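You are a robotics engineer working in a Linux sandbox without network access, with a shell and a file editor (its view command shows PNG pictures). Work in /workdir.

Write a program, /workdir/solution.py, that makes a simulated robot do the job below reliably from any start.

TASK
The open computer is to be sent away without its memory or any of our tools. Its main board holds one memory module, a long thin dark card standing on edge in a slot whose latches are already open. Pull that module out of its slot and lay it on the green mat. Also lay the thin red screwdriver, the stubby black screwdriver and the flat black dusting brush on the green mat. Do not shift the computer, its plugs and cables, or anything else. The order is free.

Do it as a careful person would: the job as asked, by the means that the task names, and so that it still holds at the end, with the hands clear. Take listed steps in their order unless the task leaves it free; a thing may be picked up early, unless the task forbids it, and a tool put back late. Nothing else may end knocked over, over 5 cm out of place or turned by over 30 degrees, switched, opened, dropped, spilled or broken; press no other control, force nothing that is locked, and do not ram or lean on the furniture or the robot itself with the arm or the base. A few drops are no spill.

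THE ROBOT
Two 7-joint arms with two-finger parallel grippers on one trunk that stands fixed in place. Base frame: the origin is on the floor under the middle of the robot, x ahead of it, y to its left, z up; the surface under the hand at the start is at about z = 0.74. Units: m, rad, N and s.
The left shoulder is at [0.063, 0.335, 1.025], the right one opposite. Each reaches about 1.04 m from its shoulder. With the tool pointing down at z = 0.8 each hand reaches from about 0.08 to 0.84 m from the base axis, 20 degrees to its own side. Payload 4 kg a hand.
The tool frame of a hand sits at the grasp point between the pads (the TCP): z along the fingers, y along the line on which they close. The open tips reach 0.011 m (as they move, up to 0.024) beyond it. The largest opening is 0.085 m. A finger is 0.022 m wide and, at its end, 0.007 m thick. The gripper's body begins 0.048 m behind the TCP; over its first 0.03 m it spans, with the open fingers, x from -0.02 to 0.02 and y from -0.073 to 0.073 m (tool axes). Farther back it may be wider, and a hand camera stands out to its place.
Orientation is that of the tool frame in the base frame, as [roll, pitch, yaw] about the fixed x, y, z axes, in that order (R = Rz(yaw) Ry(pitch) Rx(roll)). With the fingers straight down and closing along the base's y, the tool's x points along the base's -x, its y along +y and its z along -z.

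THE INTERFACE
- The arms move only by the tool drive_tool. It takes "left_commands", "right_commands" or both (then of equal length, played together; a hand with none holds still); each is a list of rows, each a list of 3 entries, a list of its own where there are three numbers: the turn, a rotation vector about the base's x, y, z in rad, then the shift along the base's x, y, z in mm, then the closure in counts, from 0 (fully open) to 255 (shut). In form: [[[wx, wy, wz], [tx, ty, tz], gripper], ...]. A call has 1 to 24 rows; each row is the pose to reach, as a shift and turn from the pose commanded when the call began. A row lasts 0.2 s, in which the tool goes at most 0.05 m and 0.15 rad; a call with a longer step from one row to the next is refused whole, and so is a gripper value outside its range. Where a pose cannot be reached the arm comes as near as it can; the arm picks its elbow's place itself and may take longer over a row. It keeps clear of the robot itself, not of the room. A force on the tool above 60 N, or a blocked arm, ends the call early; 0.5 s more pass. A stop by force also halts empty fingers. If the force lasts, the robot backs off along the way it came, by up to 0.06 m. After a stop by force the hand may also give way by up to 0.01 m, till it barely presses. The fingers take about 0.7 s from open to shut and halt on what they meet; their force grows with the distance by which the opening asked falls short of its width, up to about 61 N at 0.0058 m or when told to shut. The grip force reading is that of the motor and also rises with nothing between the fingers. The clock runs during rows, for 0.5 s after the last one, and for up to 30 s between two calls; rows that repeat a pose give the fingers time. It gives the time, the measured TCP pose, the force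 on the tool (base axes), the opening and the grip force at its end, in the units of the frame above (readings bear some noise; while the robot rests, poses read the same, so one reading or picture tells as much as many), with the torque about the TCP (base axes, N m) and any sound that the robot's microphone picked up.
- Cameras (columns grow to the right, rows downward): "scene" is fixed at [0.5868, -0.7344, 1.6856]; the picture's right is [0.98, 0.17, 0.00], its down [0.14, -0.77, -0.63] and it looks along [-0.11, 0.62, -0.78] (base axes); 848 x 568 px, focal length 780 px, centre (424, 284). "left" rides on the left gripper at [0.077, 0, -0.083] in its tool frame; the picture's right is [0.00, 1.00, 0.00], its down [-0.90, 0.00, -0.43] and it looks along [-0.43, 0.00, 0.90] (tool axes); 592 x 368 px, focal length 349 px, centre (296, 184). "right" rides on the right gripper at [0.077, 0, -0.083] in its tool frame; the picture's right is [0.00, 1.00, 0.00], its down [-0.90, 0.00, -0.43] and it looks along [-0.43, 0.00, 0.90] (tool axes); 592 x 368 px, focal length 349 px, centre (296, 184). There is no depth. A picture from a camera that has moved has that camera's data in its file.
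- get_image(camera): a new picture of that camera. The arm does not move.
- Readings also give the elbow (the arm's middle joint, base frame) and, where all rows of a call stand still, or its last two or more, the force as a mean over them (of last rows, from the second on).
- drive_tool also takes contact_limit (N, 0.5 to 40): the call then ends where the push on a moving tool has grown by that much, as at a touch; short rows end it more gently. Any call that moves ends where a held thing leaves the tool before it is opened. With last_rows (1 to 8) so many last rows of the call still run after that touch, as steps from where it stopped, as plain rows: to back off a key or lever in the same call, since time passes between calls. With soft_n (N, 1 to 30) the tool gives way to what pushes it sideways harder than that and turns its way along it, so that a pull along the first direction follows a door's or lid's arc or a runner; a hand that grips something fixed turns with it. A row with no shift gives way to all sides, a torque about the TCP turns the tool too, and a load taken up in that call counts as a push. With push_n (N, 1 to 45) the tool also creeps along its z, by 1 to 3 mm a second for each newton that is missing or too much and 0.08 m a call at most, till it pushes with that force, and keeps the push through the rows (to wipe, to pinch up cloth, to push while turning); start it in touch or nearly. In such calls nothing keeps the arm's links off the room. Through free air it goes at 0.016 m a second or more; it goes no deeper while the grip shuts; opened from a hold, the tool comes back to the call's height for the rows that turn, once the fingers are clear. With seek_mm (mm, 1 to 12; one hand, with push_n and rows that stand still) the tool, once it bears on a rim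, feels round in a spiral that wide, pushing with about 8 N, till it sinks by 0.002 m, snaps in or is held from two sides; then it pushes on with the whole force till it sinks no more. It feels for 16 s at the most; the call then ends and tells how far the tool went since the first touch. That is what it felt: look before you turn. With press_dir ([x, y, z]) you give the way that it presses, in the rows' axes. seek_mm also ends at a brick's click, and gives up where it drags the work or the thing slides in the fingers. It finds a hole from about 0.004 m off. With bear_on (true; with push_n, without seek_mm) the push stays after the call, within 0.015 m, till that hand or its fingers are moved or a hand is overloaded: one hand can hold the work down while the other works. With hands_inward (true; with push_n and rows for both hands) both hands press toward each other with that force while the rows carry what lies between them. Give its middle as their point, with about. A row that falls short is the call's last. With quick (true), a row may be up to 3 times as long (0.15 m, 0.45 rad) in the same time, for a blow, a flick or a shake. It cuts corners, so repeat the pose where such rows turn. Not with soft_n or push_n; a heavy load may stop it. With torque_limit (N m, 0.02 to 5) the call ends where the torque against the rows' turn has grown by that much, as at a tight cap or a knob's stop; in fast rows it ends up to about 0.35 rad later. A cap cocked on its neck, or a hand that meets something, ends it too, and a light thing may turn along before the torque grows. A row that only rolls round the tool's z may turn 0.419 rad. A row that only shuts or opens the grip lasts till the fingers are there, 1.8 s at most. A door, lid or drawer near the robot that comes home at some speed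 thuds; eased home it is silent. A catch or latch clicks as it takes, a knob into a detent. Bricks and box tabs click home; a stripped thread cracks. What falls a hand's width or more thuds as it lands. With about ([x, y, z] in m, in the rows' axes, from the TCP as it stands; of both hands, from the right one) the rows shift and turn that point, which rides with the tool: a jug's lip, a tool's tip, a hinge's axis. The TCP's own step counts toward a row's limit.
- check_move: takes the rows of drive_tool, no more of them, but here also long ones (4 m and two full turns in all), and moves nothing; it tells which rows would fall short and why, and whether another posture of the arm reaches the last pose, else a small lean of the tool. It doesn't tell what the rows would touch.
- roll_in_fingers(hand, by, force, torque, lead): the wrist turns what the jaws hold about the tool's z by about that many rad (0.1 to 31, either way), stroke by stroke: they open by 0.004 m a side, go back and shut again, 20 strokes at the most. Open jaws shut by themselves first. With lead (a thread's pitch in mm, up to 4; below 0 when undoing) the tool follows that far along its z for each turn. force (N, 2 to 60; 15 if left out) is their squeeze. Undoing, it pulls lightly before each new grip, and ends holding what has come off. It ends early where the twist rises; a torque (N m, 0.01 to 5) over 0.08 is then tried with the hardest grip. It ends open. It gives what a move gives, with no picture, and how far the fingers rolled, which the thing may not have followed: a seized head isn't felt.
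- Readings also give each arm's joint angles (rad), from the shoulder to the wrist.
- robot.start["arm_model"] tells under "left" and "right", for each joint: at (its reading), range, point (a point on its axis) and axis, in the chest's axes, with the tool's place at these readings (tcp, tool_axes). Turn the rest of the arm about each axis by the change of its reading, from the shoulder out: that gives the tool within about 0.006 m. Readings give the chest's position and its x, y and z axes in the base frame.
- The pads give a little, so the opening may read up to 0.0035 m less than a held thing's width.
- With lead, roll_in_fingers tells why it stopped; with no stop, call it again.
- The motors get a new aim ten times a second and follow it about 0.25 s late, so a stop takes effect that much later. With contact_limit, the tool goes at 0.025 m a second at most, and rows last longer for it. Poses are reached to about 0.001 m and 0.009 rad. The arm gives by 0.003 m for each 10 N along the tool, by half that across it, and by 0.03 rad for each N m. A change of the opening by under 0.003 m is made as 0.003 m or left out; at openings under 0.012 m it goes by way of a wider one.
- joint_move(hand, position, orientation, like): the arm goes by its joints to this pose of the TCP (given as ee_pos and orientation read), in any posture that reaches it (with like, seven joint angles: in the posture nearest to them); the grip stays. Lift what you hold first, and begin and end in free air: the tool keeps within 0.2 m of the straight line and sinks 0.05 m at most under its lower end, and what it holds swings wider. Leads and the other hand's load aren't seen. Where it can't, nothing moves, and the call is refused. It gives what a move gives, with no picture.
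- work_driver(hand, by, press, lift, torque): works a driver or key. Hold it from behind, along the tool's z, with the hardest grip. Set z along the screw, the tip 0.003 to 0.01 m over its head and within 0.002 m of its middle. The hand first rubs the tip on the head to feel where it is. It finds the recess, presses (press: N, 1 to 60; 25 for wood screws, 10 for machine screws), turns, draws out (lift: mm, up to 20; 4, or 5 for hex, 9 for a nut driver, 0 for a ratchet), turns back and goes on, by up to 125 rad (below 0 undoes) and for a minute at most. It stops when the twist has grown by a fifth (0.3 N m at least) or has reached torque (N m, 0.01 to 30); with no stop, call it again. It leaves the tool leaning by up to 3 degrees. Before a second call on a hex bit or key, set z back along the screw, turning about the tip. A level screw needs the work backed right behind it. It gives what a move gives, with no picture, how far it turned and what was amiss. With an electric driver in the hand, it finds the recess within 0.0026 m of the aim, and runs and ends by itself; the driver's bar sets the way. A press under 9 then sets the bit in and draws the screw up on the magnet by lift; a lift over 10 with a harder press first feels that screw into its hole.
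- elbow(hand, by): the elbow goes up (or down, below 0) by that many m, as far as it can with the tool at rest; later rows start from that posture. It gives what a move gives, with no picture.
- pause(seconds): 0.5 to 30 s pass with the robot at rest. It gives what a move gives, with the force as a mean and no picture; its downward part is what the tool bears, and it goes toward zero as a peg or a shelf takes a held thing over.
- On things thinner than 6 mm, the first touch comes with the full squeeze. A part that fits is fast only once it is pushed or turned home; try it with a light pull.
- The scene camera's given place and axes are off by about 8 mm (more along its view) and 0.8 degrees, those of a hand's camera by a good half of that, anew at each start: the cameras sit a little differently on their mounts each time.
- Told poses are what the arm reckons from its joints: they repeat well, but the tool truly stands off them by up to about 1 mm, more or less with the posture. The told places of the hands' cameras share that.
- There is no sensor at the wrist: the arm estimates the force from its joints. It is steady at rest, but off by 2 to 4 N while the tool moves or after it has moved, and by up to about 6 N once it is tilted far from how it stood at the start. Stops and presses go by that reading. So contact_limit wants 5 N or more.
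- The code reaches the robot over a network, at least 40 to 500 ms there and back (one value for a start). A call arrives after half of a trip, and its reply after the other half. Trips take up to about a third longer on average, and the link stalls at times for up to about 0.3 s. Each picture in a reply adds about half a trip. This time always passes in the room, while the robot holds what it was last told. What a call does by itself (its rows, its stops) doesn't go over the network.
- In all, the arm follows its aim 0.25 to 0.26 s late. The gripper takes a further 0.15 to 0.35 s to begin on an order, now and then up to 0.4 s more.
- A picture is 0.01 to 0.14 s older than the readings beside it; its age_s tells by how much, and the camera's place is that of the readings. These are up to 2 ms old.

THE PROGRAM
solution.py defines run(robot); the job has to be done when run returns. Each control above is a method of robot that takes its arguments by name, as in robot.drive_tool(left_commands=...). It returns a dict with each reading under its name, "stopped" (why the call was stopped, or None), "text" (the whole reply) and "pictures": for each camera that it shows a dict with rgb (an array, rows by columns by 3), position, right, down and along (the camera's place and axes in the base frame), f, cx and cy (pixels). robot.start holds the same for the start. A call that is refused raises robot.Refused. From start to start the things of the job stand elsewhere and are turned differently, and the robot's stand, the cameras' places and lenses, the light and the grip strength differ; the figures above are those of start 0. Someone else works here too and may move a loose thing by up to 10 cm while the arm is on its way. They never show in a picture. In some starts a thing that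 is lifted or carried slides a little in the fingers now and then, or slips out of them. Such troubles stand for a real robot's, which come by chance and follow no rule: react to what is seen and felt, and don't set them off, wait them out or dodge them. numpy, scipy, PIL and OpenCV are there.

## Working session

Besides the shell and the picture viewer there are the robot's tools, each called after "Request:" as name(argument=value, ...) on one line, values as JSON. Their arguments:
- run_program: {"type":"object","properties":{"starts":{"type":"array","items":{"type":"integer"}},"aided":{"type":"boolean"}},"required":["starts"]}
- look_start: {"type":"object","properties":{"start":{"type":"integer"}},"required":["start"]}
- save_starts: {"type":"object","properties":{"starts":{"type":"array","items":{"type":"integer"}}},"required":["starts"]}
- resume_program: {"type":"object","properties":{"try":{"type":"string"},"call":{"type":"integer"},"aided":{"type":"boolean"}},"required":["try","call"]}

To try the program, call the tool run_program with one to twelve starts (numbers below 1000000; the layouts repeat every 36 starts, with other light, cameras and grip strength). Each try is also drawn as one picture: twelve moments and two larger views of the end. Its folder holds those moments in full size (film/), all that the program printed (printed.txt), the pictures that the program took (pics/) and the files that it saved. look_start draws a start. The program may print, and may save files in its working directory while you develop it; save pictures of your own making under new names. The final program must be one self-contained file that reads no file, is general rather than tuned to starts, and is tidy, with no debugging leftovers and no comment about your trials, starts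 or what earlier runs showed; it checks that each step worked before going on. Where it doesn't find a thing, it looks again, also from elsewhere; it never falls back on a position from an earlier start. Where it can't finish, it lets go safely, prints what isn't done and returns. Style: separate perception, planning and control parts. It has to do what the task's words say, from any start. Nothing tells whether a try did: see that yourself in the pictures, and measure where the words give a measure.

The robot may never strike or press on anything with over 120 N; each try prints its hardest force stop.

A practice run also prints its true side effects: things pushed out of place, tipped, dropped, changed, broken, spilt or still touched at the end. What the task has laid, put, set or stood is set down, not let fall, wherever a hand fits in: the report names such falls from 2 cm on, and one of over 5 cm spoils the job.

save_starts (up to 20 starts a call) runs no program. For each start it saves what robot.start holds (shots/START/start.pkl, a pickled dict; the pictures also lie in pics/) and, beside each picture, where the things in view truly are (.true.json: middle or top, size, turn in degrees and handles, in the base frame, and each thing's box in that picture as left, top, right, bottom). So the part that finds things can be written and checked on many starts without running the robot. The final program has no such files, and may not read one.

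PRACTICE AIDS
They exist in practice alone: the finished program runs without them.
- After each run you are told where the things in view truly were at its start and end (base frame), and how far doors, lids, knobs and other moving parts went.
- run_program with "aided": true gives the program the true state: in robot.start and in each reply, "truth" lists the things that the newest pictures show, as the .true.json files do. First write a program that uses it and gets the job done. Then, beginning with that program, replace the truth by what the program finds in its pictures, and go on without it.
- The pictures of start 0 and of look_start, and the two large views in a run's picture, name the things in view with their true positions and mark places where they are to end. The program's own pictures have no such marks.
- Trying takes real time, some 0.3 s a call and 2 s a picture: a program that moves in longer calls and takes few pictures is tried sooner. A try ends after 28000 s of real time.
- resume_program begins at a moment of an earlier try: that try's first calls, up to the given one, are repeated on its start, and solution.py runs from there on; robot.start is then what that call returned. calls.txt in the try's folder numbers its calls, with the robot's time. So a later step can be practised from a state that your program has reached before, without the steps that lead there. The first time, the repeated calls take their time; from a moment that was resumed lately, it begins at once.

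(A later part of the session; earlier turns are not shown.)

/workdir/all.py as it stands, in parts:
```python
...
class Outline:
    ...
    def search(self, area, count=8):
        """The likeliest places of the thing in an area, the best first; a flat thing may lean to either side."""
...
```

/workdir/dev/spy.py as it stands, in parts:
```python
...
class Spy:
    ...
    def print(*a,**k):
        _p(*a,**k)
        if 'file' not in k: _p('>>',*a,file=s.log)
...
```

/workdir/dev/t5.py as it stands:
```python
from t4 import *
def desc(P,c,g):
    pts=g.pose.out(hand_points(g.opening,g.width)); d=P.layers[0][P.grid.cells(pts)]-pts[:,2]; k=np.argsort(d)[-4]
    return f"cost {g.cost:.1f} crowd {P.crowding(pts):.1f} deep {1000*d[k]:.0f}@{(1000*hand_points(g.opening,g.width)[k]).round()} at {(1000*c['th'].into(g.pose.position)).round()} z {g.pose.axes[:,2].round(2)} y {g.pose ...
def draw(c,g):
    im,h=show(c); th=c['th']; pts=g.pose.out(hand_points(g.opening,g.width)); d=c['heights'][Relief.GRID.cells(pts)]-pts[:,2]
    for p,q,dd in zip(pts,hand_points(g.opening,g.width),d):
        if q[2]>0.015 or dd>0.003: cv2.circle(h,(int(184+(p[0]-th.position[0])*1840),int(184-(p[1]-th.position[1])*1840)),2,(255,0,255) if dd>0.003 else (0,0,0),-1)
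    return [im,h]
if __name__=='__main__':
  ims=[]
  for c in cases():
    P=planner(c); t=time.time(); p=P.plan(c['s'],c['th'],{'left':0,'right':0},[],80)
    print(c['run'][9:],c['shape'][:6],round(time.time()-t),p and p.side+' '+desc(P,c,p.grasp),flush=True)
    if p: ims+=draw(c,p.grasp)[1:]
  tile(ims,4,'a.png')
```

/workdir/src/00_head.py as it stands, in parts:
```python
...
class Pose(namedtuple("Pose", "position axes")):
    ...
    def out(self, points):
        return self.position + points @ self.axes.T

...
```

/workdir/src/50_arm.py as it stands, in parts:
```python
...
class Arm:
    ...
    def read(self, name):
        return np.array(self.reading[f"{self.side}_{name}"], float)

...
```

```bash
cd /workdir && for s in 127 144 145 125; do echo "=== $s"; dev/lb 019_start$s | cut -c1-200; done
```

```text
=== 127
>> memory module: TEST DROP
TRUE [0.455, -0.216, 0.764] -14.0 90 [0.762, 0.766]
seen [0.4545, -0.2163, 0.7632] yaw 99 sl -0 r -0
  plan r 10.6 cost 9.2 crowd 5.5 deep -5@-8,-24,23 at -66,0,23 z0.786 Z -1,8,-100 Y 99,15,0 op 39,30
      r [0.4645, -0.2816, 0.9571] F [-0.2, -0.4, -0.5] op 0.0 37.6 
>> memory module: stopped in row 8 (right hand): the held thing left t
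TRUE [0.474, -0.229, 0.772] -168.0 121 [0.762, 0.781]
seen [0.4744, -0.23, 0.7715] yaw -78 sl 0 r 36
  plan r 12.7 cost 11.2 crowd 4.5 deep 0@0,-26,23 at 46,2,22 z0.791 Z 42,35,-84 Y 85,18,50 op 39,30
      r [0.4725, -0.2776, 0.7878] F [0.5, 0.3, 3.5] op 0.0 36.8 
>> memory module: the fingers shut to 0 mm
TRUE [0.469, -0.227, 0.766] -156.0 96 [0.762, 0.769]
seen [0.4698, -0.2278, 0.7646] yaw -66 sl -0 r 0
  plan r 15.8 cost 14.3 crowd 6.8 deep 2@-8,-26,23 at 73,-5,18 z0.783 Z 20,19,-96 Y 88,39,26 op 39,30
      r [0.4945, -0.2939, 0.8195] F [-1.5, -1.9, 5.2] op 0.0396 0.4 {'contact_limit': 20.0}
seen [0.4705, -0.2281, 0.7662] yaw -66 sl -0 r -0
  plan l 14.3 cost 14.0 crowd 6.4 deep 2@-11,22,23 at 65,-5,19 z0.786 Z 33,-14,-93 Y -89,-39,-26 op 39,30
      l [0.4908, -0.2907, 0.8183] F [-2.2, -0.3, 2.8] op 0.0396 0.9 {'contact_limit': 20.0}
>> memory module: several attempts have failed
>> The thin red screwdriver lies on the mat.
>> NOT DONE: the memory module has not been laid on the mat and seen t
=== 144
      l [0.7414, 0.2634, 0.7972] F [-1.3, -0.3, 3.1] op 0.0 37.3 {'contact_limit': 6}
>> thin red screwdriver: it has slipped out of the fingers
TRUE [0.732, 0.271, 0.747] 75.0 60 [0.739, 0.755]
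seen [0.7531, 0.2655, 0.7464] yaw 165 sl 0 r -0
  plan l 3.4 cost 3.0 crowd 1.8 deep -1@-11,6,24 at -3,0,20 z0.766 Z 16,-4,-99 Y -27,-96,0 op 30,12
      l [0.6319, 0.2091, 0.7704] F [-3.4, -1.9, 2.0] op 0.0112 51.7 {'contact_limit': 6}
TRUE [0.634, 0.235, 0.747] -1.0 60 [0.739, 0.755]
seen [0.5106, -0.262, 0.7744] yaw 90 sl 0 r 90
  plan r 4.5 cost 3.4 crowd 1.0 deep -16@8,12,24 at 48,25,0 z0.800 Z 0,9,-100 Y -100,0,0 op 10,3 F
>> memory module: TEST DROP
TRUE [0.505, -0.265, 0.764] -13.0 90 [0.762, 0.766]
seen [0.5039, -0.2645, 0.7633] yaw 97 sl -0 r -1
  plan r 11.6 cost 10.3 crowd 6.5 deep -5@-11,-22,23 at -66,0,23 z0.786 Z -1,8,-100 Y 99,12,0 op 39,30
      r [0.5114, -0.3298, 0.8103] F [0.6, 0.1, -1.8] op 0.0 41.6 {'contact_limit': 15}
>> memory module: it has slipped out of the fingers
TRUE [0.503, -0.266, 0.764] 1.0 90 [0.762, 0.766]
seen [0.5022, -0.2655, 0.7629] yaw 96 sl -0 r -1
  plan r 12.8 cost 10.3 crowd 6.9 deep -4@-8,24,23 at -64,0,22 z0.785 Z 0,-1,-100 Y -100,-10,0 op 39,30
      r [0.5095, -0.329, 0.882] F [0.2, 1.2, -0.1] op 0.0 37.4 
>> memory module: stopped in row 4 (right hand): the held thing left t
TRUE [0.497, -0.274, 0.77] -4.0 39 [0.755, 0.784]
>> memory module: it is nowhere to be seen
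>> The thin red screwdriver lies on the mat.
>> NOT DONE: the memory module has not been laid on the mat and seen t
=== 145
>> memory module: TEST DROP
TRUE [0.463, -0.213, 0.765] -180.0 94 [0.761, 0.77]
seen [0.4629, -0.2136, 0.7651] yaw -72 sl 1 r 0
  plan r 12.3 cost 10.8 crowd 6.1 deep -4@11,29,-11 at -54,0,24 z0.788 Z -12,38,-92 Y -95,-31,0 op 48,30
      r [0.4531, -0.1617, 0.7871] F [0.9, 0.6, -1.7] op 0.0307 51.0 {'contact_limit': 15}
>> memory module: it is caught on something
      r [0.453, -0.1616, 0.7868] F [-1.7, -1.2, -1.2] op 0.0304 51.2 {'contact_limit': 6}
seen [0.4645, -0.2143, 0.7651] yaw -78 sl 0 r 0
  plan r 13.7 cost 12.3 crowd 7.1 deep -6@-11,-24,23 at 58,0,24 z0.790 Z -7,33,-94 Y 98,21,0 op 39,30
      r [0.4777, -0.2721, 0.7864] F [1.2, -0.4, 1.3] op 0.0 37.5 
>> memory module: the fingers shut to 0 mm
TRUE [0.467, -0.219, 0.771] -158.0 117 [0.762, 0.779]
seen [0.4781, -0.2153, 0.7621] yaw 112 sl 0 r 90
  plan r 15.5 cost 14.3 crowd 10.5 deep 7@-8,-12,24 at 42,27,0 z0.789 Z -13,32,-94 Y 93,37,0 op 10,3 F
      r [0.4633, -0.1772, 0.7933] F [-1.1, 0.4, 0.9] op 0.0092 0.1 {'contact_limit': 6}
>> memory module: the fingers shut to 0 mm
TRUE [0.465, -0.221, 0.765] -158.0 95 [0.762, 0.768]
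seen [0.4649, -0.2213, 0.7651] yaw -68 sl -0 r 0
  plan r 18.2 cost 16.7 crowd 11.6 deep 7@-20,73,-80 at 73,0,23 z0.788 Z -3,8,-100 Y 93,37,0 op 39,30
      r [0.4936, -0.286, 0.8135] F [-2.1, -1.3, 0.3] op 0.0393 0.1 {'contact_limit': 20.0}
seen [0.4641, -0.2222, 0.7646] yaw -68 sl -0 r 0
  plan l 18.8 cost 18.3 crowd 13.0 deep 6@-9,30,18 at 18,0,24 z0.788 Z 9,-24,-97 Y -93,-37,0 op 34,30
>> memory module: several attempts have failed
>> The thin red screwdriver lies on the mat.
>> NOT DONE: the memory module has not been laid on the mat and seen t
=== 125
>> memory module: TEST DROP
TRUE [0.744, 0.077, 0.748] 161.0 93 [0.742, 0.755]
seen [0.745, 0.0782, 0.7481] yaw -58 sl 2 r -0
  plan l 2.0 cost 1.5 crowd 0.1 deep -8@-11,26,21 at -6,0,24 z0.772 Z 16,-25,-95 Y -85,-53,0 op 48,30
      l [0.5442, 0.2181, 0.7678] F [-0.2, -0.2, 1.6] op 0.03 53.3 {'contact_limit': 6}
TRUE [0.544, 0.211, 0.744] -25.0 90 [0.742, 0.745]
>> The thin red screwdriver lies on the mat.
>> The memory module lies on the mat.
```

```bash
cd /workdir && for s in 127 144 146; do echo "=== $s"; dev/ll 019_start$s 190 | awk '/TEST DROP/{on=1} on' | awk '/^-- pick/{p=1} /^-- (close|far|resurvey)/{p=0} p||/^plan|^located|TRUTH/' | head -48; done
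```

```text
=== 127
    TRUTH four gigabyte memory module [0.455, -0.216, 0.764] -14.0 90 [0.762, 0.766]
located memory module [0.4549, -0.2165, 0.7647] yaw 99 sl 0 r -1
plan r 10.5 cost 8.6 crowd 4.8 deep -4@-11,-26,23 at -66,0,23 z0.787 Z -1,9,-100 Y 99,15,0 op 39,30
located memory module [0.4545, -0.2163, 0.7632] yaw 99 sl -0 r -0
plan r 10.6 cost 9.2 crowd 5.5 deep -5@-8,-24,23 at -66,0,23 z0.786 Z -1,8,-100 Y 99,15,0 op 39,30
-- pick memory module
  372.0 drive r [0.4649, -0.2817, 0.9899] F [0.2, -0.9, -0.5] op 0.0852 0.1   
  373.6 drive r [0.4648, -0.2817, 0.9901] F [0.1, -0.8, -0.7] op 0.0396 0.1   
  379.1 drive r [0.4646, -0.2815, 0.8943] F [0.3, -0.7, -1.0] op 0.0396 0.1 {'contact_limit': 10}  
  382.9 drive r [0.4645, -0.2813, 0.8311] F [-0.5, -0.6, -0.6] op 0.0396 0.2 {'contact_limit': 10}  
confirms True 0.43
  386.4 drive r [0.4646, -0.2817, 0.782] F [0.6, -1.7, 2.4] op 0.0396 0.1 {'contact_limit': 18.397323778067946}  
confirms True 0.37
  388.4 drive r [0.4606, -0.2823, 0.783] F [-6.9, -2.3, 8.1] op 0.0304 46.8   
  390.6 drive r [0.465, -0.2817, 0.812] F [0.5, 0.5, -0.9] op 0.03 46.8 {'contact_limit': 15}  
-- carry
  392.8 drive r [0.4645, -0.2816, 0.9571] F [-0.2, -0.4, -0.5] op 0.0 37.6  stopped in row 8 (right hand): the held thing left the tool; the comma 
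>> memory module: stopped in row 8 (right hand): the held thing left the tool; the commanded pose is now the measured one
    TRUTH four gigabyte memory module [0.474, -0.229, 0.772] -168.0 121 [0.762, 0.781]
located memory module [0.4744, -0.23, 0.7715] yaw -78 sl 0 r 36
plan r 12.7 cost 11.2 crowd 4.5 deep 0@0,-26,23 at 46,2,22 z0.791 Z 42,35,-84 Y 85,18,50 op 39,30
-- pick memory module
  438.1 drive r [0.4725, -0.2764, 0.9904] F [0.8, -0.7, 1.2] op 0.0852 0.1   
  439.7 drive r [0.4725, -0.2764, 0.9905] F [0.8, -0.8, 1.1] op 0.0391 0.0   
  445.1 drive r [0.4727, -0.2769, 0.895] F [0.8, -0.3, 1.0] op 0.0391 0.0 {'contact_limit': 10}  
  448.7 drive r [0.473, -0.2769, 0.8358] F [0.6, -0.2, 1.0] op 0.0391 0.0 {'contact_limit': 10}  
confirms True 0.41
  452.3 drive r [0.4696, -0.2739, 0.7889] F [-3.2, 3.7, 8.4] op 0.04 0.9 {'contact_limit': 20.0}  
confirms True 0.35
  454.6 drive r [0.4725, -0.2776, 0.7878] F [0.5, 0.3, 3.5] op 0.0 36.8  stopped in row 2 (right hand): the held thing left the tool; the comma 
  456.2 drive r [0.4764, -0.2756, 0.7903] F [7.1, 4.1, 6.7] op 0.0389 0.1   
>> memory module: the fingers shut to 0 mm
    TRUTH four gigabyte memory module [0.469, -0.227, 0.766] -156.0 96 [0.762, 0.769]
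located memory module [0.4698, -0.2278, 0.7646] yaw -66 sl -0 r 0
plan r 15.8 cost 14.3 crowd 6.8 deep 2@-8,-26,23 at 73,-5,18 z0.783 Z 20,19,-96 Y 88,39,26 op 39,30
-- pick memory module
  501.1 drive r [0.4951, -0.2975, 0.9901] F [0.9, -0.9, -0.3] op 0.0852 0.0   
  503.4 drive r [0.4944, -0.2965, 0.9899] F [1.0, -1.2, -0.1] op 0.0391 0.0   
  508.9 drive r [0.4948, -0.2959, 0.8948] F [-0.3, -0.3, 0.0] op 0.0391 0.0 {'contact_limit': 10}  
  512.9 drive r [0.4939, -0.2968, 0.828] F [0.6, -0.2, 0.2] op 0.0391 0.4 {'contact_limit': 10}  
confirms True 0.27
  515.2 drive r [0.4945, -0.2939, 0.8195] F [-1.5, -1.9, 5.2] op 0.0396 0.4 {'contact_limit': 20.0} stopped in row 7 (right hand): the force on the tool changed by as muc 
  516.0 drive r [0.4943, -0.2943, 0.8199] F [-1.3, -1.5, 3.8] op 0.0391 0.2   
>> memory module: the hand met something on its way down
located memory module [0.4696, -0.2278, 0.7649] yaw -67 sl 0 r -0
plan l 14.8 cost 14.0 crowd 6.4 deep 2@-11,22,23 at 65,-5,20 z0.785 Z 33,-14,-93 Y -89,-39,-26 op 39,30
located memory module [0.4705, -0.2281, 0.7662] yaw -66 sl -0 r -0
plan l 14.3 cost 14.0 crowd 6.4 deep 2@-11,22,23 at 65,-5,19 z0.786 Z 33,-14,-93 Y -89,-39,-26 op 39,30
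=== 144
    TRUTH four gigabyte memory module [0.505, -0.265, 0.764] -13.0 90 [0.762, 0.766]
located memory module [0.5039, -0.2645, 0.7633] yaw 97 sl -0 r -1
plan r 11.6 cost 10.3 crowd 6.5 deep -5@-11,-22,23 at -66,0,23 z0.786 Z -1,8,-100 Y 99,12,0 op 39,30
-- pick memory module
  418.1 drive r [0.5121, -0.3297, 0.9907] F [0.3, 0.8, -0.4] op 0.0853 0.2   
  419.7 drive r [0.5117, -0.3302, 0.9906] F [0.4, 0.8, -0.8] op 0.0388 0.0   
  425.0 drive r [0.5121, -0.3299, 0.8949] F [0.2, 0.3, 0.5] op 0.0388 0.0 {'contact_limit': 10}  
  428.8 drive r [0.5116, -0.3302, 0.8312] F [0.7, 1.1, 0.0] op 0.0388 0.1 {'contact_limit': 10}  
confirms True 0.46
  432.4 drive r [0.5117, -0.33, 0.7825] F [-0.2, 0.1, 2.6] op 0.0388 0.4 {'contact_limit': 20.0}  
confirms True 0.38
  434.5 drive r [0.511, -0.33, 0.7833] F [-1.0, -0.8, 3.8] op 0.0299 51.8   
  436.5 drive r [0.5114, -0.3298, 0.8103] F [0.6, 0.1, -1.8] op 0.0 41.6 {'contact_limit': 15} stopped in row 8 (right hand): the held thing left the tool; the comma 
-- carry
>> memory module: it has slipped out of the fingers
    TRUTH four gigabyte memory module [0.503, -0.266, 0.764] 1.0 90 [0.762, 0.766]
located memory module [0.5022, -0.2655, 0.7629] yaw 96 sl -0 r -1
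plan r 12.8 cost 10.3 crowd 6.9 deep -4@-8,24,23 at -64,0,22 z0.785 Z 0,-1,-100 Y -100,-10,0 op 39,30
-- pick memory module
  481.2 drive r [0.5086, -0.3296, 0.9895] F [0.6, 0.9, -1.3] op 0.0853 0.0   
  482.8 drive r [0.5084, -0.3296, 0.9897] F [0.5, 0.9, -1.3] op 0.0391 0.0   
  488.1 drive r [0.5085, -0.329, 0.8938] F [-0.2, -1.1, -0.6] op 0.0391 0.1 {'contact_limit': 10}  
  491.9 drive r [0.5089, -0.3292, 0.8297] F [0.3, -1.1, -0.6] op 0.0391 0.0 {'contact_limit': 10}  
  495.1 drive r [0.5093, -0.3286, 0.7818] F [-0.2, 1.2, 3.9] op 0.0391 0.2 {'contact_limit': 20.0}  
  496.7 drive r [0.5077, -0.3294, 0.7824] F [-1.5, 0.4, 5.7] op 0.0299 51.4   
  498.9 drive r [0.5088, -0.3289, 0.8093] F [-0.4, 1.0, -4.1] op 0.0299 51.9 {'contact_limit': 15}  
-- carry
  500.2 drive r [0.5095, -0.329, 0.882] F [0.2, 1.2, -0.1] op 0.0 37.4  stopped in row 4 (right hand): the held thing left the tool; the comma 
>> memory module: stopped in row 4 (right hand): the held thing left the tool; the commanded pose is now the measured one
    TRUTH four gigabyte memory module [0.497, -0.274, 0.77] -4.0 39 [0.755, 0.784]
=== 146
    TRUTH four gigabyte memory module [0.741, 0.182, 0.744] -20.0 90 [0.742, 0.745]
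located memory module [0.7415, 0.1833, 0.7442] yaw -46 sl 1 r -0
plan l 1.9 cost 1.3 crowd 0.3 deep -5@-11,17,21 at -14,0,23 z0.767 Z 7,-7,-100 Y -72,-70,0 op 48,30
-- pick memory module
  371.7 drive l [0.7319, 0.1935, 0.9904] F [-2.7, -1.7, -0.1] op 0.0853 0.0   
  373.4 drive l [0.7317, 0.1932, 0.9897] F [-3.1, -1.3, 0.1] op 0.0485 0.2   
  378.9 drive l [0.7315, 0.194, 0.8944] F [-1.3, -0.3, 0.3] op 0.0485 0.2 {'contact_limit': 10}  
  383.8 drive l [0.7313, 0.1936, 0.8113] F [-2.6, -0.6, -2.0] op 0.0485 0.0 {'contact_limit': 10}  
confirms True 0.64
  388.0 drive l [0.7317, 0.1936, 0.7639] F [-1.6, 0.4, 2.2] op 0.0485 0.0 {'contact_limit': 6.0} stopped in row 13 (left hand): the force on the tool changed by as muc 
  388.9 drive l [0.7315, 0.1937, 0.7673] F [-1.2, -1.1, 0.6] op 0.0485 0.0   
confirms True 0.51
  391.3 drive l [0.7314, 0.1937, 0.7673] F [-0.9, -1.3, 1.1] op 0.03 53.8   
  392.4 drive l [0.732, 0.1935, 0.7753] F [-3.1, -2.4, 0.6] op 0.0 41.1 {'contact_limit': 15} stopped in row 3 (left hand): the held thing left the tool; the comman 
-- carry
>> memory module: it has slipped out of the fingers
    TRUTH four gigabyte memory module [0.757, 0.194, 0.744] -20.0 90 [0.742, 0.745]
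located memory module [0.7582, 0.1948, 0.743] yaw -53 sl 0 r -0
plan l 1.5 cost 0.9 crowd 0.0 deep -4@11,26,21 at -4,0,23 z0.766 Z 11,-14,-98 Y 80,60,0 op 48,30
-- pick memory module
  439.1 drive l [0.7556, 0.1983, 0.9892] F [-0.9, 1.6, -0.4] op 0.0853 0.0   
  440.8 drive l [0.7554, 0.198, 0.9895] F [-1.0, 1.5, -0.5] op 0.0485 0.1   
  446.3 drive l [0.7554, 0.1983, 0.8939] F [-1.1, 1.7, 0.3] op 0.0485 0.1 {'contact_limit': 10}  
  451.2 drive l [0.7565, 0.1978, 0.8118] F [-2.0, 1.1, 0.7] op 0.0485 0.0 {'contact_limit': 10}  
confirms True 0.51
  455.1 drive l [0.7561, 0.1979, 0.7643] F [-3.9, 1.7, 5.4] op 0.0488 2.2 {'contact_limit': 6.0}  
confirms True 0.48
  458.2 drive l [0.7566, 0.197, 0.7668] F [-4.5, 1.5, 6.7] op 0.03 51.1   
  460.5 drive l [0.7553, 0.1979, 0.7919] F [0.4, 0.5, -2.3] op 0.03 50.7 {'contact_limit': 15}  
-- carry
  462.2 drive l [0.7559, 0.1982, 0.876] F [-0.6, -0.5, -0.5] op 0.03 50.5   
  463.8 drive l [0.6453, 0.2386, 0.8762] F [-0.9, -0.3, -0.3] op 0.0187 1.5  stopped in row 5 (left hand): the held thing left the tool; the comman {'heard': 'thud'}
>> memory module: stopped in row 5 (left hand): the held thing left the tool; the commanded pose is now the measured one
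-- set down
  469.3 drive l [0.6448, 0.2392, 0.7824] F [-0.5, -0.3, 1.4] op 0.0 43.1 {'contact_limit': 6}  
  471.1 drive l [0.6452, 0.2383, 0.7701] F [-1.0, -1.2, 2.9] op 0.0 43.4 {'contact_limit': 6} stopped in row 6 (left hand): the force on the tool changed by as much 
>> memory module: it has slipped out of the fingers
  474.6 drive l [0.6448, 0.2387, 1.0404] F [-1.7, 0.1, -0.2] op 0.0 43.2   
  482.6 joint l [0.3302, 0.5498, 1.1203] F [0.4, -0.2, 0.9] op 0.0 43.6   
  483.5 drive l [0.3297, 0.5501, 1.1199] F [-0.2, -0.5, 0.0] op 0.0 42.8   
>> The thin red screwdriver lies on the mat.
>> NOT DONE: the memory module has not been laid on the mat and seen there.
cpu 270.490438113
```

```bash
cd /workdir && cat > dev/s1.py <<'E'
import re,glob,os
rows=[]
for f in sorted(glob.glob('runs/01[0-9]_*/log.txt')+glob.glob('runs/00[7-9]_*/log.txt')):
    L=open(f).read().split('\n'); name=None; out=[]
    for i,l in enumerate(L):
        if l.startswith('located'): m=re.search(r'\[(.*?)\]',l); tz=float(m.group(1).split(',')[2]); sl=re.search(r'sl (-?\d+)',l).group(1)
        if l.startswith('plan'): F=l.endswith(' F')
        if l.startswith('-- pick'): name=l.split()[2:]; name=name[0][:3]; zg=None; st='pick'
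        elif l.startswith('-- carry'): st='carry'
        elif l.startswith('-- set down'): st='down'
        elif name and re.match(r'  \d',l):
            m=re.search(r'\[(.*?)\] F \[(.*?)\] op ([\d.]+) ([\d.]+)',l); z=float(m.group(1).split(',')[2]); op=float(m.group(3)); g=float(m.group(4)); fz=float(m.group(2).split(',')[2])
            if st=='pick' and zg is None and g>20 and op>0.001: zg=z; op0=op
            if 'left the tool' in l and zg: out.append(f'{name}{"F" if F else ""}:LOST'); name=None
            elif st=='down' and zg:
                rest={'dus':0.746,'stu':0.7595,'thi':0.748,'mem':0.7436}[name]
                out.append(f'{name}{"F" if F else ""}:{1000*((z-rest)-(zg-tz)):.0f}/{1000*(op-op0):.0f}'); name=None
    if out: print(f.split('/')[1][:3],f.split('start')[1].split('/')[0],' '.join(out))
E
python dev/s1.py
```

```text
007 15 dus:LOST dus:3/0 stu:-4/0 thi:LOST thi:2/0 mem:5/0
007 16 dus:-0/0 stu:-3/0 thi:2/0 mem:3/0
007 17 dus:0/0 stu:-3/0 thi:1/0 mem:2/-0
007 18 dus:2/0 stu:-2/0 thi:2/0 mem:2/0
007 19 dus:-3/0 thi:1/0 mem:-1/0
007 2 dus:-1/0 stu:-4/-1 thi:-0/-0 mem:6/0
007 36 dus:LOST stu:LOST thi:1/-0 mem:13/0
007 37 dus:3/0 stu:-1/0 thi:1/0 mem:2/0
007 39 dus:4/0 stu:-2/-1 thi:2/0 mem:LOST
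007 40 dus:0/0 stu:-4/0 thi:-0/0 mem:1/0
007 41 dus:8/0 stu:-6/0 thi:-1/0 mem:4/0
007 8 dus:-0/0 stu:-2/0 thi:2/0 mem:1/0
010 74 dus:-1/0 stu:LOST stu:-3/-0 thi:3/-2
010 76 dus:0/0
010 77 dus:-0/0 stu:-3/0
010 78 dus:-2/0 mem:LOST
010 79 dus:3/0 stu:-6/0 mem:0/0
010 81 dus:-2/0 thi:LOST mem:3/0
010 83 dus:-1/0 mem:-13/0
011 88 memF:LOST
014 91 mem:7/0 mem:28/-26
017 111 dus:-1/0 stu:-4/0 thi:-0/-2 memF:143/0
017 112 dus:-0/0 stu:-4/-1 thi:1/0 memF:6/0
017 113 dus:-1/0 stu:-5/0 thi:0/0 memF:3/0
017 114 dus:2/-0 stu:-6/0 thi:-0/0 memF:2/0
017 115 dus:-0/0 stu:-3/0 thi:2/0 memF:2/0
017 116 dus:-1/0 stu:-5/0 thi:1/0 memF:2/0
017 117 dus:1/0 stu:LOST stu:LOST thi:0/-2 memF:11/0
017 118 dus:0/0 stu:-3/0 thi:2/0 memF:3/-0
017 119 dus:0/0 stu:-4/0 thi:1/0 memF:2/0
017 120 dus:16/0 stu:LOST stu:-5/-0 thi:0/0 memF:LOST
019 121 thi:-1/0 mem:25/-0 memF:1/-1
019 122 thi:1/0 memF:1/0
019 123 thi:1/-0 memF:6/0
019 124 thi:-0/-1 memF:LOST mem:-0/0
019 125 thi:-1/0 mem:4/0
019 126 thi:-0/-2 memF:6/0
019 127 thi:1/0 mem:LOST
019 144 thi:LOST thi:-1/0 mem:LOST mem:LOST
019 145 thi:1/0 mem:22/-0
019 146 thi:1/-1 mem:LOST mem:LOST
```

```bash
cd /workdir && for s in 145 121; do echo "=== $s"; dev/ll 019_start$s 170 | awk '/TEST DROP/{on=1} on' | awk '/^-- pick/{p=1} /^-- (close|far|resurvey)/{p=0} p||/^plan|TRUTH/' | grep -v "0.98[0-9]*\]\|0.99[0-9]*\]\|0.89[0-9]*\]\|^confirms" | head -42; done; cat runs/019_start125/printed.txt | head -20; ls runs/019_start125
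```

```text
=== 145
    TRUTH four gigabyte memory module [0.463, -0.213, 0.765] -180.0 94 [0.761, 0.77]
plan r 12.3 cost 10.8 crowd 6.1 deep -4@11,29,-11 at -54,0,24 z0.788 Z -12,38,-92 Y -95,-31,0 op 48,30
-- pick memory module
  390.4 drive r [0.4459, -0.1615, 0.8336] F [-0.8, 0.7, 0.6] op 0.0485 0.0 {'contact_limit': 10}  
  394.2 drive r [0.4465, -0.1614, 0.7862] F [-2.3, 3.4, 6.2] op 0.0485 0.8 {'contact_limit': 20.0}  
  396.3 drive r [0.453, -0.1617, 0.7866] F [7.0, 1.4, 5.2] op 0.0307 50.5   {'heard': 'pop'}
  397.7 drive r [0.4531, -0.1617, 0.7871] F [0.9, 0.6, -1.7] op 0.0307 51.0 {'contact_limit': 15} stopped in row 4 (right hand): the force on the tool changed by as muc 
>> memory module: it is caught on something
-- set down
  398.8 drive r [0.453, -0.1616, 0.7868] F [-1.7, -1.2, -1.2] op 0.0304 51.2 {'contact_limit': 6} stopped in row 2 (right hand): the force on the tool changed by as muc 
  400.3 drive r [0.4508, -0.1612, 0.7863] F [-3.6, 1.0, -0.9] op 0.0479 0.0   
  402.0 drive r [0.4528, -0.1623, 0.8275] F [-1.8, -0.3, -1.2] op 0.0479 0.0   
plan r 13.7 cost 12.3 crowd 7.1 deep -6@-11,-24,23 at 58,0,24 z0.790 Z -7,33,-94 Y 98,21,0 op 39,30
-- pick memory module
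  458.6 drive r [0.4763, -0.271, 0.8341] F [-0.7, 0.2, -1.8] op 0.0393 0.0 {'contact_limit': 10}  
  461.9 drive r [0.4783, -0.2719, 0.791] F [-2.6, -1.8, 12.4] op 0.0393 0.7 {'contact_limit': 20.0}  
  464.1 drive r [0.4777, -0.2721, 0.7864] F [1.2, -0.4, 1.3] op 0.0 37.5  stopped in row 2 (right hand): the held thing left the tool; the comma 
  465.8 drive r [0.4716, -0.274, 0.7872] F [-12.7, -2.8, 4.7] op 0.038 0.0   
>> memory module: the fingers shut to 0 mm
    TRUTH four gigabyte memory module [0.467, -0.219, 0.771] -158.0 117 [0.762, 0.779]
plan r 15.5 cost 14.3 crowd 10.5 deep 7@-8,-12,24 at 42,27,0 z0.789 Z -13,32,-94 Y 93,37,0 op 10,3 F
-- pick memory module
  524.4 drive r [0.4628, -0.1764, 0.8335] F [0.5, -0.4, -1.0] op 0.0092 0.0 {'contact_limit': 10}  
  527.7 drive r [0.4633, -0.1772, 0.7933] F [-1.1, 0.4, 0.9] op 0.0092 0.1 {'contact_limit': 6} stopped in row 12 (right hand): the force on the tool changed by as mu 
  529.3 drive r [0.4616, -0.1771, 0.7932] F [1.3, 0.7, -0.5] op 0.0092 0.1   
  530.7 drive r [0.4618, -0.1771, 0.7934] F [1.4, 0.0, -1.6] op 0.0 37.1   
  532.2 drive r [0.4617, -0.1772, 0.7927] F [-1.7, -1.5, -0.3] op 0.0099 0.1   
>> memory module: the fingers shut to 0 mm
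    TRUTH four gigabyte memory module [0.465, -0.221, 0.765] -158.0 95 [0.762, 0.768]
plan r 18.2 cost 16.7 crowd 11.6 deep 7@-20,73,-80 at 73,0,23 z0.788 Z -3,8,-100 Y 93,37,0 op 39,30
-- pick memory module
  590.6 drive r [0.4917, -0.2892, 0.8329] F [0.7, -0.4, -1.4] op 0.0393 0.1 {'contact_limit': 10}  
  593.5 drive r [0.4936, -0.286, 0.8135] F [-2.1, -1.3, 0.3] op 0.0393 0.1 {'contact_limit': 20.0} stopped in row 9 (right hand): the force on the tool changed by as muc 
  594.4 drive r [0.4935, -0.2862, 0.8145] F [-4.1, -2.6, -1.9] op 0.0389 0.1   
>> memory module: the hand met something on its way down
plan l 19.3 cost 18.3 crowd 9.6 deep 6@-8,24,23 at 46,-5,19 z0.784 Z 30,-7,-95 Y -90,-36,-26 op 34,30
plan l 18.8 cost 18.3 crowd 13.0 deep 6@-9,30,18 at 18,0,24 z0.788 Z 9,-24,-97 Y -93,-37,0 op 34,30
-- pick memory module
  693.8 drive l [0.4709, -0.2392, 0.8341] F [2.7, -0.1, 1.1] op 0.034 0.2 {'contact_limit': 10}  
  697.3 drive l [0.4711, -0.244, 0.8014] F [-1.9, -1.1, 19.5] op 0.034 0.5 {'contact_limit': 20.0}  
>> memory module: the hand met something on its way down
=== 121
    TRUTH four gigabyte memory module [0.518, -0.259, 0.768] 0.0 64 [0.76, 0.776]
plan r 14.3 cost 12.8 crowd 7.2 deep 6@-6,-31,21 at -81,0,24 z0.789 Z 45,42,-78 Y 87,0,50 op 48,30
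-- pick memory module
  388.9 drive r [0.5027, -0.3394, 0.8335] F [-1.6, 0.6, 0.7] op 0.0484 0.1 {'contact_limit': 10}  
  392.8 drive r [0.5016, -0.3401, 0.7852] F [-3.4, -1.8, 5.0] op 0.0496 0.8 {'contact_limit': 20.0}  
  394.8 drive r [0.4959, -0.3424, 0.7879] F [-17.7, -6.2, 15.4] op 0.0207 45.1   
  397.3 drive r [0.4958, -0.3431, 0.7886] F [-0.8, -1.0, 3.1] op 0.0493 0.1   
>> memory module: the fingers shut to 21 mm
plan r 15.0 cost 13.5 crowd 7.5 deep 7@8,31,21 at -83,0,24 z0.789 Z 43,50,-75 Y -87,0,-50 op 48,30
-- pick memory module
  450.9 drive r [0.5037, -0.3435, 0.8726] F [-2.1, 2.3, 3.8] op 0.0484 0.1 {'contact_limit': 10} stopped in row 8 (right hand): the force on the tool changed by as muc 
>> memory module: the hand met something on its way down
plan r 19.5 cost 18.2 crowd 8.3 deep 2@-6,-31,21 at -75,-5,19 z0.787 Z 26,17,-95 Y 97,0,26 op 48,30
-- pick memory module
  504.6 drive r [0.5112, -0.3339, 0.8327] F [-1.6, 0.9, 1.5] op 0.0484 0.5 {'contact_limit': 10}  
  508.0 drive r [0.5087, -0.3346, 0.7865] F [-5.1, 0.1, 13.1] op 0.0493 2.6 {'contact_limit': 20.0}  
  513.8 drive r [0.5085, -0.3348, 0.7875] F [-8.8, 0.6, 13.6] op 0.0347 45.4   
  515.4 drive r [0.5082, -0.3349, 0.7876] F [-6.0, -1.8, -2.2] op 0.0344 44.7 {'contact_limit': 15} stopped in row 5 (right hand): the force on the tool changed by as muc
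>> memory module: it is caught on something
-- set down
  516.5 drive r [0.5082, -0.335, 0.7877] F [-5.2, -1.6, -0.9] op 0.0344 44.4 {'contact_limit': 6} stopped in row 2 (right hand): the force on the tool changed by as muc 
  518.6 drive r [0.5084, -0.3348, 0.7879] F [-0.8, 2.6, 0.7] op 0.0524 0.1   
  520.3 drive r [0.5105, -0.3344, 0.8282] F [-0.1, 2.6, 1.4] op 0.0524 0.1   
    TRUTH four gigabyte memory module [0.503, -0.259, 0.77] 0.0 20 [0.756, 0.785]
plan r 18.2 cost 17.2 crowd 13.8 deep -10@-6,10,24 at 44,26,0 z0.797 Z 0,26,-97 Y 100,0,0 op 10,3 F
-- pick memory module
  804.7 drive r [0.4949, -0.2159, 0.8417] F [-0.7, 1.6, 3.5] op 0.0101 0.1 {'contact_limit': 10}  
  807.7 drive r [0.4969, -0.217, 0.7997] F [0.7, -1.0, 4.6] op 0.0101 0.9 {'contact_limit': 6}  
  809.1 drive r [0.5029, -0.217, 0.8003] F [10.4, 1.4, 1.6] op 0.0039 40.4   
  812.0 drive r [0.4949, -0.2164, 0.8286] F [-0.1, -0.3, 1.0] op 0.0031 39.7   
-- carry
  814.6 drive r [0.4951, -0.2168, 1.019] F [-0.4, 0.5, -0.2] op 0.0031 39.7   
  822.2 drive r [0.7894, 0.2004, 0.8119] F [0.5, 1.0, 0.7] op 0.0031 40.2   
-- set down
  825.4 drive r [0.7898, 0.2001, 0.7737] F [-0.4, 2.5, 1.6] op 0.0031 40.5 {'contact_limit': 6} stopped in row 13 (right hand): the force on the tool changed by as mu 
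  827.0 drive r [0.7897, 0.1999, 0.7733] F [0.0, 2.2, 1.2] op 0.012 0.1   
  829.6 drive r [0.7645, 0.1994, 0.7758] F [-2.3, 2.8, 0.9] op 0.012 0.1   
  831.3 drive r [0.7649, 0.1992, 0.8153] F [0.2, 1.1, -0.5] op 0.012 0.1   
    TRUTH four gigabyte memory module [0.809, 0.16, 0.744] -26.0 90 [0.742, 0.745]
memory module: TEST DROP
The thin red screwdriver lies on the mat.
The memory module lies on the mat.
calls.txt
film.png
log.txt
pics.pkl
plans.pk
printed.txt
solution.py
```

```bash
cd /workdir && python - <<'E'
import pickle,numpy as np
P=pickle.load(open('runs/019_start125/pics.pkl','rb'))
last={}
for i,p in enumerate(P):
    for t in p['truth'] or []:
        if 'spread' in t['name'] or 'giga' in t['name']:
            o=last.get(t['name'])
            if o is None or np.linalg.norm(np.array(o['centre'])-t['centre'])>0.002: print(i,p['tag'],t['name'],t['centre'],t['yaw'],t['tilt'],t.get('size'))
            last[t['name']]=t
E
dev/ll 019_start125 150 | awk '/^-- carry/{n++} /pick memory/{on=1} on' | grep -v "^search\|^standing\|0.0852\|0.0853\|0.0851" | head -40
```

```text
0 survey four gigabyte memory module [0.411, -0.263, 0.773] 0.0 0 [0.003, 0.133, 0.03]
4 survey paste spreader [0.631, 0.045, 0.744] 10.0 0 [0.082, 0.016, 0.005]
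4 survey eight gigabyte memory module [0.5, 0.05, 0.744] 2.0 90 [0.003, 0.133, 0.03]
44 close memory module four gigabyte memory module [0.744, 0.077, 0.748] 161.0 93 [0.003, 0.133, 0.03]
44 close memory module paste spreader [0.552, 0.003, 0.744] -8.0 0 [0.082, 0.016, 0.005]
44 close memory module eight gigabyte memory module [0.497, 0.05, 0.744] -1.0 90 [0.003, 0.133, 0.03]
58 close memory module four gigabyte memory module [0.544, 0.211, 0.744] -25.0 90 [0.003, 0.133, 0.03]
-- pick memory module
  293.2 drive r [0.4099, -0.2125, 0.9893] F [-0.2, -2.3, -0.4] op 0.0092 0.1   
  298.6 drive r [0.4098, -0.213, 0.8963] F [0.5, -0.9, -0.9] op 0.0092 0.0 {'contact_limit': 10}  
  301.9 drive r [0.4099, -0.2132, 0.841] F [0.0, -1.3, 0.2] op 0.0092 0.1 {'contact_limit': 10}  
  304.9 drive r [0.4096, -0.2129, 0.7964] F [0.4, -2.1, 2.0] op 0.0092 0.0 {'contact_limit': 6}  
  306.4 drive r [0.4106, -0.2129, 0.7963] F [2.7, -1.0, 1.3] op 0.0032 48.4   
  309.2 drive r [0.41, -0.2129, 0.8269] F [0.3, -1.6, -1.3] op 0.0032 48.8   {'heard': 'pop'}
  311.8 drive r [0.4091, -0.2128, 1.0185] F [1.2, -1.8, -1.3] op 0.0032 48.8   
  316.1 drive r [0.6798, 0.175, 1.0171] F [-0.5, -0.4, -0.4] op 0.016 0.1   {'heard': 'thud'}
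  317.1 drive r [0.6797, 0.1749, 1.017] F [-0.8, -0.2, 0.0] op 0.016 0.1   
  318.4 drive r [0.6797, 0.1749, 1.017] F [-0.6, -0.2, 0.1] op 0.0 43.3   
>> memory module: TEST DROP
-- close memory module
  323.1 drive r [0.6323, 0.0692, 0.9759] F [-0.1, -1.1, 1.5] op 0.0 43.4   
    TRUTH four gigabyte memory module [0.744, 0.077, 0.748] 161.0 93 [0.742, 0.755]
-- close memory module
located memory module [0.7442, 0.0771, 0.7451] yaw -58 sl 3 r -1
plan l 2.6 cost 1.5 crowd 0.0 deep -5@-11,-24,21 at -6,0,24 z0.769 Z 16,-26,-95 Y -85,-53,0 op 48,30
-- close memory module
located memory module [0.745, 0.0782, 0.7481] yaw -58 sl 2 r -0
plan l 2.0 cost 1.5 crowd 0.1 deep -8@-11,26,21 at -6,0,24 z0.772 Z 16,-25,-95 Y -85,-53,0 op 48,30
-- pick memory module
  437.7 drive l [0.7415, 0.0834, 0.9897] F [-0.8, 1.3, -0.1] op 0.0484 0.0   
  443.2 drive l [0.7412, 0.0839, 0.895] F [-0.9, 1.3, 0.2] op 0.0484 0.1 {'contact_limit': 10}  
  448.5 drive l [0.7411, 0.0847, 0.8171] F [-1.1, 0.1, 0.1] op 0.0484 0.1 {'contact_limit': 10}  
confirms True 0.6
  452.0 drive l [0.7412, 0.0848, 0.7668] F [-0.5, 1.3, 1.3] op 0.0484 0.0 {'contact_limit': 6.0}  
confirms True 0.38
  453.9 drive l [0.7416, 0.085, 0.7683] F [0.5, 1.0, 2.5] op 0.03 53.5   
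  456.1 drive l [0.7411, 0.0848, 0.7978] F [-0.8, 1.0, 0.3] op 0.03 54.0 {'contact_limit': 15}  
-- carry
  457.5 drive l [0.7409, 0.0846, 0.8587] F [-0.5, 0.0, 0.2] op 0.03 53.4   
  460.2 drive l [0.544, 0.218, 0.8589] F [0.7, -0.5, -0.9] op 0.03 53.4   
  462.3 elbow l [0.544, 0.218, 0.8591] F [0.4, 0.6, 0.6] op 0.03 53.8 {'by': 0.04799309566637655}  
  463.5 drive l [0.544, 0.2176, 0.8076] F [0.5, 0.3, -0.3] op 0.03 53.8   
-- set down
  466.4 drive l [0.5442, 0.2181, 0.7678] F [-0.2, -0.2, 1.6] op 0.03 53.3 {'contact_limit': 6} stopped in row 12 (left hand): the force on the tool ch
  468.0 drive l [0.5442, 0.2181, 0.7678] F [0.4, -0.3, 0.8] op 0.0476 0.1   
  469.5 drive l [0.5438, 0.2184, 0.8077] F [1.2, 1.0, -0.4] op 0.0476 0.0   
-- close memory module
```

```bash
cd /workdir && ls runs | sed 's/_start/ /' | awk '{a[$1]=a[$1]" "$2} END{for(k in a)print k":"a[k]}' | sort; for d in runs/*; do f=$d/log.txt; [ -f $f ] || f=$d/printed.txt; n=$(grep -c "left the tool\|has slipped" $f 2>/dev/null); [ "$n" != 0 ] && echo "$(basename $d) $(grep "left the tool\|has slipped" $f | grep -v '^  [0-9]' | cut -c1-42 | tr '\n' ';')"; done
```

```text
002: 0
003: 0 1
004: 1
005: 0 10 11 12 2 3 4 5 6 7 8 9
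006: 13 14
007: 15 16 17 18 19 2 36 37 39 40 41 8
008: 42 43 44 45 46 47 48 49 50 51 52 55
009: 73 75
010: 72 74 76 77 78 79 81 82 83 84
011: 108 109 110 85 86 87 88 89 90 91
012: 108
013: 88
014: 91
015: 88
016: 88
017: 111 112 113 114 115 116 117 118 119 120
018: 120
019: 121 122 123 124 125 126 127 144 145 146
003_start1  t 71.5 [0.618, -0.1646, 1.0121] [3.14, -0;   EXTRA stopped in row 5 (right hand) the; t 83.7 [0.6305, -0.0097, 1.0202] [3.14, -;   EXTRA stopped in row 7 (right hand) the; t 110.5 [0.4614, -0.2137, 0.816] [-3.138,;   EXTRA stopped in row 2 (right hand) the; t 111.2 [0.4611, -0.2139, 0.818] [-3.138,;   EXTRA stopped in row 1 (right hand) the;
005_start2 
007_start15 >> dusting brush: stopped in row 11 (right;>> thin red screwdriver: stopped in row 8 ;
007_start36 >> dusting brush: stopped in row 9 (right ;>> stubby black screwdriver: stopped in ro;
007_start39 >> memory module: stopped in row 11 (left ;
010_start74 >> stubby black screwdriver: stopped in ro;
010_start77 
010_start78 >> memory module: stopped in row 4 (right ;
010_start81 >> thin red screwdriver: stopped in row 5 ;
011_start88 >> memory module: stopped in row 11 (left ;
017_start117 >> stubby black screwdriver: stopped in ro;>> stubby black screwdriver: stopped in ro;
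017_start120 >> stubby black screwdriver: stopped in ro;>> memory module: stopped in row 10 (left ;
019_start124 >> memory module: stopped in row 9 (right ;
019_start127 >> memory module: stopped in row 8 (right ;
019_start144 >> thin red screwdriver: it has slipped ou;>> memory module: it has slipped out of th;>> memory module: stopped in row 4 (right ;
019_start145 
019_start146 >> memory module: it has slipped out of th;>> memory module: stopped in row 5 (left h;>> memory module: it has slipped out of th;
```

```bash
cd /workdir && cat dev/t7.py dev/t8.py dev/ed.py; grep -h "^plan.* F$" runs/017_*/log.txt runs/019_*/log.txt | cut -c1-120
```

```text
from t5 import *
def plans(run):
    f=open(f'/workdir/runs/{run}/plans.pk','rb'); out=[]
    while True:
        try: out.append(pickle.load(f))
        except EOFError: return out
def fallen(run):
    for c in plans(run):
        c['run']=run; c['s']=shape_of(c['shape']); c['th']=Pose(*c['thing'])
        if c['s'] is MODULE and not seated(MODULE,c['th']): return c
RUNS=['017_start120']+[f'011_start{i}' for i in (85,86,87,88,89,90,91,108,109,110)]
def fmt(P,c,g):
    i=lambda v,m=1000:','.join(str(round(m*x)) for x in v); hp=hand_points(g.opening,g.width); pts=g.pose.out(hp); d=P.layers[0][P.grid.cells(pts)]-pts[:,2]; k=np.argsort(d)[-4]
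    arms=''.join(s[0] for s in RE if P.arm_fits(s,np.array([g.pose.position,g.pose.at_height(HOVER_Z-.01).position]),g.pose.axes).all())
    return f"{arms} cost {g.cost:.1f} crowd {P.crowding(pts):.1f} deep {1000*d[k]:.0f}@{i(hp[k])} tip {i(g.pose.out(np.array([0,0,tip_reach(g.width)]))-c['th'].position)} Z {i(g.pose.axes[:,2],100)} X {i(g.pose.axes[:2,0],100)} op {i([g.opening,g.width])}{' F' if g.by_faces else ''}"
if __name__=='__main__':
  for run in RUNS[int(sys.argv[1])::2]:
    c=fallen(run)
    if not c: continue
    P=planner(c); print(run,c['th'].position,c['th'].axes[:,2].round(2))
    G=[g for g in itertools.islice(P.grasps(MODULE,c['th'],[]),1500) if any(P.arm_fits(s,np.array([g.pose.position,g.pose.at_height(HOVER_Z-.01).position]),g.pose.axes).all() for s in RE)]
    print('  ',fmt(P,c,G[0]))
    E=[g for g in G if g.pose.out(np.array([0,0,0.023]))[1]-c['th'].position[1]<-0.06]
    if E and E[0] is not G[0]: print('  E',fmt(P,c,E[0]))
from t7 import *
for run in ['017_start120']+[f'011_start{i}' for i in (86,88,89,90,91,109,110)]:
  if hash(int(run[9:]))%2!=int(sys.argv[1]): continue
  for c in [pickle.load(open(f'/workdir/runs/{run}/mod.pkl','rb'))[k] for k in (0,-1)]:
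    c['th']=Pose(*c['thing']); P=planner(c); print(run,c['th'].position,c['th'].axes[:,2].round(2))
    G=[g for g in itertools.islice(P.grasps(MODULE,c['th'],[]),500) if any(P.arm_fits(s,np.array([g.pose.position,g.pose.at_height(HOVER_Z-.01).position]),g.pose.axes).all() for s in RE)]
    print('  ',fmt(P,c,G[0]))
    E=[g for g in G if (g.pose.out(np.array([0,0,0.023]))[1]-c['th'].position[1])*np.sign(G[0].pose.position[1]-c['th'].position[1])<-0.03]
    if E and E[0] is not G[0]: print('  E',fmt(P,c,E[0]))
def sub(f,a,b,cnt=1):
    f='/workdir/'+f; s=open(f).read(); assert a in s,(f,a); open(f,'w').write(s.replace(a,b,cnt))
def between(f,a,b,new):
    f='/workdir/'+f; s=open(f).read(); i=s.index(a); j=s.index(b,i) if b else len(s); open(f,'w').write(s[:i]+new+s[j:])
plan l 5.5 cost 4.6 crowd 2.6 deep -11@-6,-12,24 at 50,24,0 z0.799 Z 0,0,-100 Y -100,0,0 op 10,3 F
plan l 7.2 cost 5.3 crowd 4.4 deep 0@9,18,14 at 24,24,0 z0.799 Z 0,0,-100 Y -100,0,0 op 10,3 F
plan l 4.7 cost 4.6 crowd 2.6 deep -10@11,12,24 at 42,25,0 z0.800 Z 0,-9,-100 Y -100,0,0 op 10,3 F
plan l 5.2 cost 4.4 crowd 2.4 deep -12@11,10,24 at 42,25,0 z0.799 Z 0,-9,-100 Y -100,0,0 op 10,3 F
plan l 3.6 cost 3.6 crowd 1.1 deep -13@8,12,24 at 48,25,0 z0.799 Z 0,9,-100 Y -100,0,0 op 10,3 F
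plan l 5.9 cost 5.4 crowd 3.0 deep -13@-11,12,24 at 52,25,0 z0.799 Z 0,-9,-100 Y -100,0,0 op 10,3 F
plan r 3.9 cost 3.5 crowd 1.5 deep -9@3,-12,24 at -50,24,0 z0.798 Z 0,0,-100 Y 100,0,0 op 10,3 F
plan l 7.0 cost 6.2 crowd 3.7 deep -7@-11,12,24 at -48,25,0 z0.800 Z 0,-9,-100 Y -100,0,0 op 10,3 F
plan l 5.4 cost 4.1 crowd 1.6 deep -13@0,-10,24 at 48,25,0 z0.799 Z 0,9,-100 Y -100,0,0 op 10,3 F
plan l 6.7 cost 5.7 crowd 3.7 deep -13@-8,12,24 at 50,24,0 z0.797 Z 0,0,-100 Y -100,0,0 op 10,3 F
plan r 23.5 cost 21.9 crowd 18.6 deep 15@-8,-10,24 at -56,26,0 z0.777 Z -1,26,-97 Y 100,2,0 op 10,3 F
plan r 22.1 cost 20.0 crowd 15.8 deep 14@-8,-10,24 at -44,26,0 z0.777 Z 2,57,-82 Y 100,-4,0 op 10,3 F
plan r 21.9 cost 20.4 crowd 16.7 deep 14@-8,-10,24 at -50,27,0 z0.778 Z 2,42,-91 Y 100,-4,0 op 10,3 F
plan r 6.4 cost 4.9 crowd 2.9 deep -15@20,57,-39 at -50,24,0 z0.798 Z 0,0,-100 Y 100,0,0 op 10,3 F
plan r 4.2 cost 2.9 crowd 1.3 deep -13@-6,-10,24 at 40,24,0 z0.798 Z 0,0,-100 Y -100,0,0 op 10,3 F
plan r 18.2 cost 17.2 crowd 13.8 deep -10@-6,10,24 at 44,26,0 z0.797 Z 0,26,-97 Y 100,0,0 op 10,3 F
plan l 4.7 cost 4.3 crowd 2.3 deep -13@-6,-10,24 at 50,24,0 z0.798 Z 0,0,-100 Y -100,0,0 op 10,3 F
plan l 5.1 cost 4.6 crowd 1.3 deep -17@-6,12,24 at 44,26,0 z0.801 Z 0,26,-97 Y 100,0,0 op 10,3 F
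plan r 6.2 cost 4.7 crowd 2.7 deep -16@-8,12,24 at -50,24,0 z0.798 Z 0,0,-100 Y 100,0,0 op 10,3 F
plan r 5.3 cost 4.2 crowd 2.2 deep -10@3,-12,24 at -50,24,0 z0.800 Z 0,0,-100 Y 100,0,0 op 10,3 F
plan r 5.6 cost 4.5 crowd 2.9 deep -9@-3,12,24 at -40,24,0 z0.798 Z 0,0,-100 Y -100,1,0 op 10,3 F
plan l 6.4 cost 5.9 crowd 4.3 deep -4@-66,22,-104 at 40,24,0 z0.798 Z 0,0,-100 Y -100,0,0 op 10,3 F
plan r 12.1 cost 10.9 crowd 7.6 deep 4@-9,-18,8 at 32,27,0 z0.799 Z 0,34,-94 Y 100,0,0 op 10,3 F
plan r 11.5 cost 9.9 crowd 7.5 deep -8@-66,22,-104 at 48,25,0 z0.797 Z 0,9,-100 Y -100,0,0 op 10,3 F
plan r 7.5 cost 6.4 crowd 4.0 deep -12@8,10,24 at 48,25,0 z0.796 Z 0,9,-100 Y -100,0,0 op 10,3 F
plan l 4.7 cost 4.2 crowd 1.7 deep -15@0,10,24 at 48,25,0 z0.799 Z 0,9,-100 Y -100,0,0 op 10,3 F
plan r 9.0 cost 7.3 crowd 4.0 deep 6@95,-11,-70 at 44,26,0 z0.798 Z 0,26,-97 Y 100,0,0 op 10,3 F
plan r 7.4 cost 6.1 crowd 3.7 deep 2@51,-22,-70 at 48,25,0 z0.798 Z 0,9,-100 Y 100,0,0 op 10,3 F
plan l 8.7 cost 8.2 crowd 7.3 deep -7@8,10,24 at 24,24,0 z0.798 Z 0,0,-100 Y -100,0,0 op 10,3 F
plan r 7.0 cost 5.4 crowd 2.1 deep -14@0,-12,24 at 44,26,0 z0.800 Z 0,26,-97 Y -100,0,0 op 10,3 F
plan r 4.5 cost 3.4 crowd 1.0 deep -16@8,12,24 at 48,25,0 z0.800 Z 0,9,-100 Y -100,0,0 op 10,3 F
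plan r 6.4 cost 4.7 crowd 2.7 deep -11@20,50,-34 at -50,24,0 z0.798 Z 0,0,-100 Y 100,0,0 op 10,3 F
plan r 5.6 cost 4.4 crowd 2.4 deep -10@13,50,-34 at -50,24,0 z0.797 Z 0,0,-100 Y 100,0,0 op 10,3 F
plan r 15.5 cost 14.3 crowd 10.5 deep 7@-8,-12,24 at 42,27,0 z0.789 Z -13,32,-94 Y 93,37,0 op 10,3 F
plan l 5.8 cost 5.3 crowd 2.9 deep -13@-66,22,-104 at 48,25,0 z0.799 Z 0,9,-100 Y -100,0,0 op 10,3 F
```

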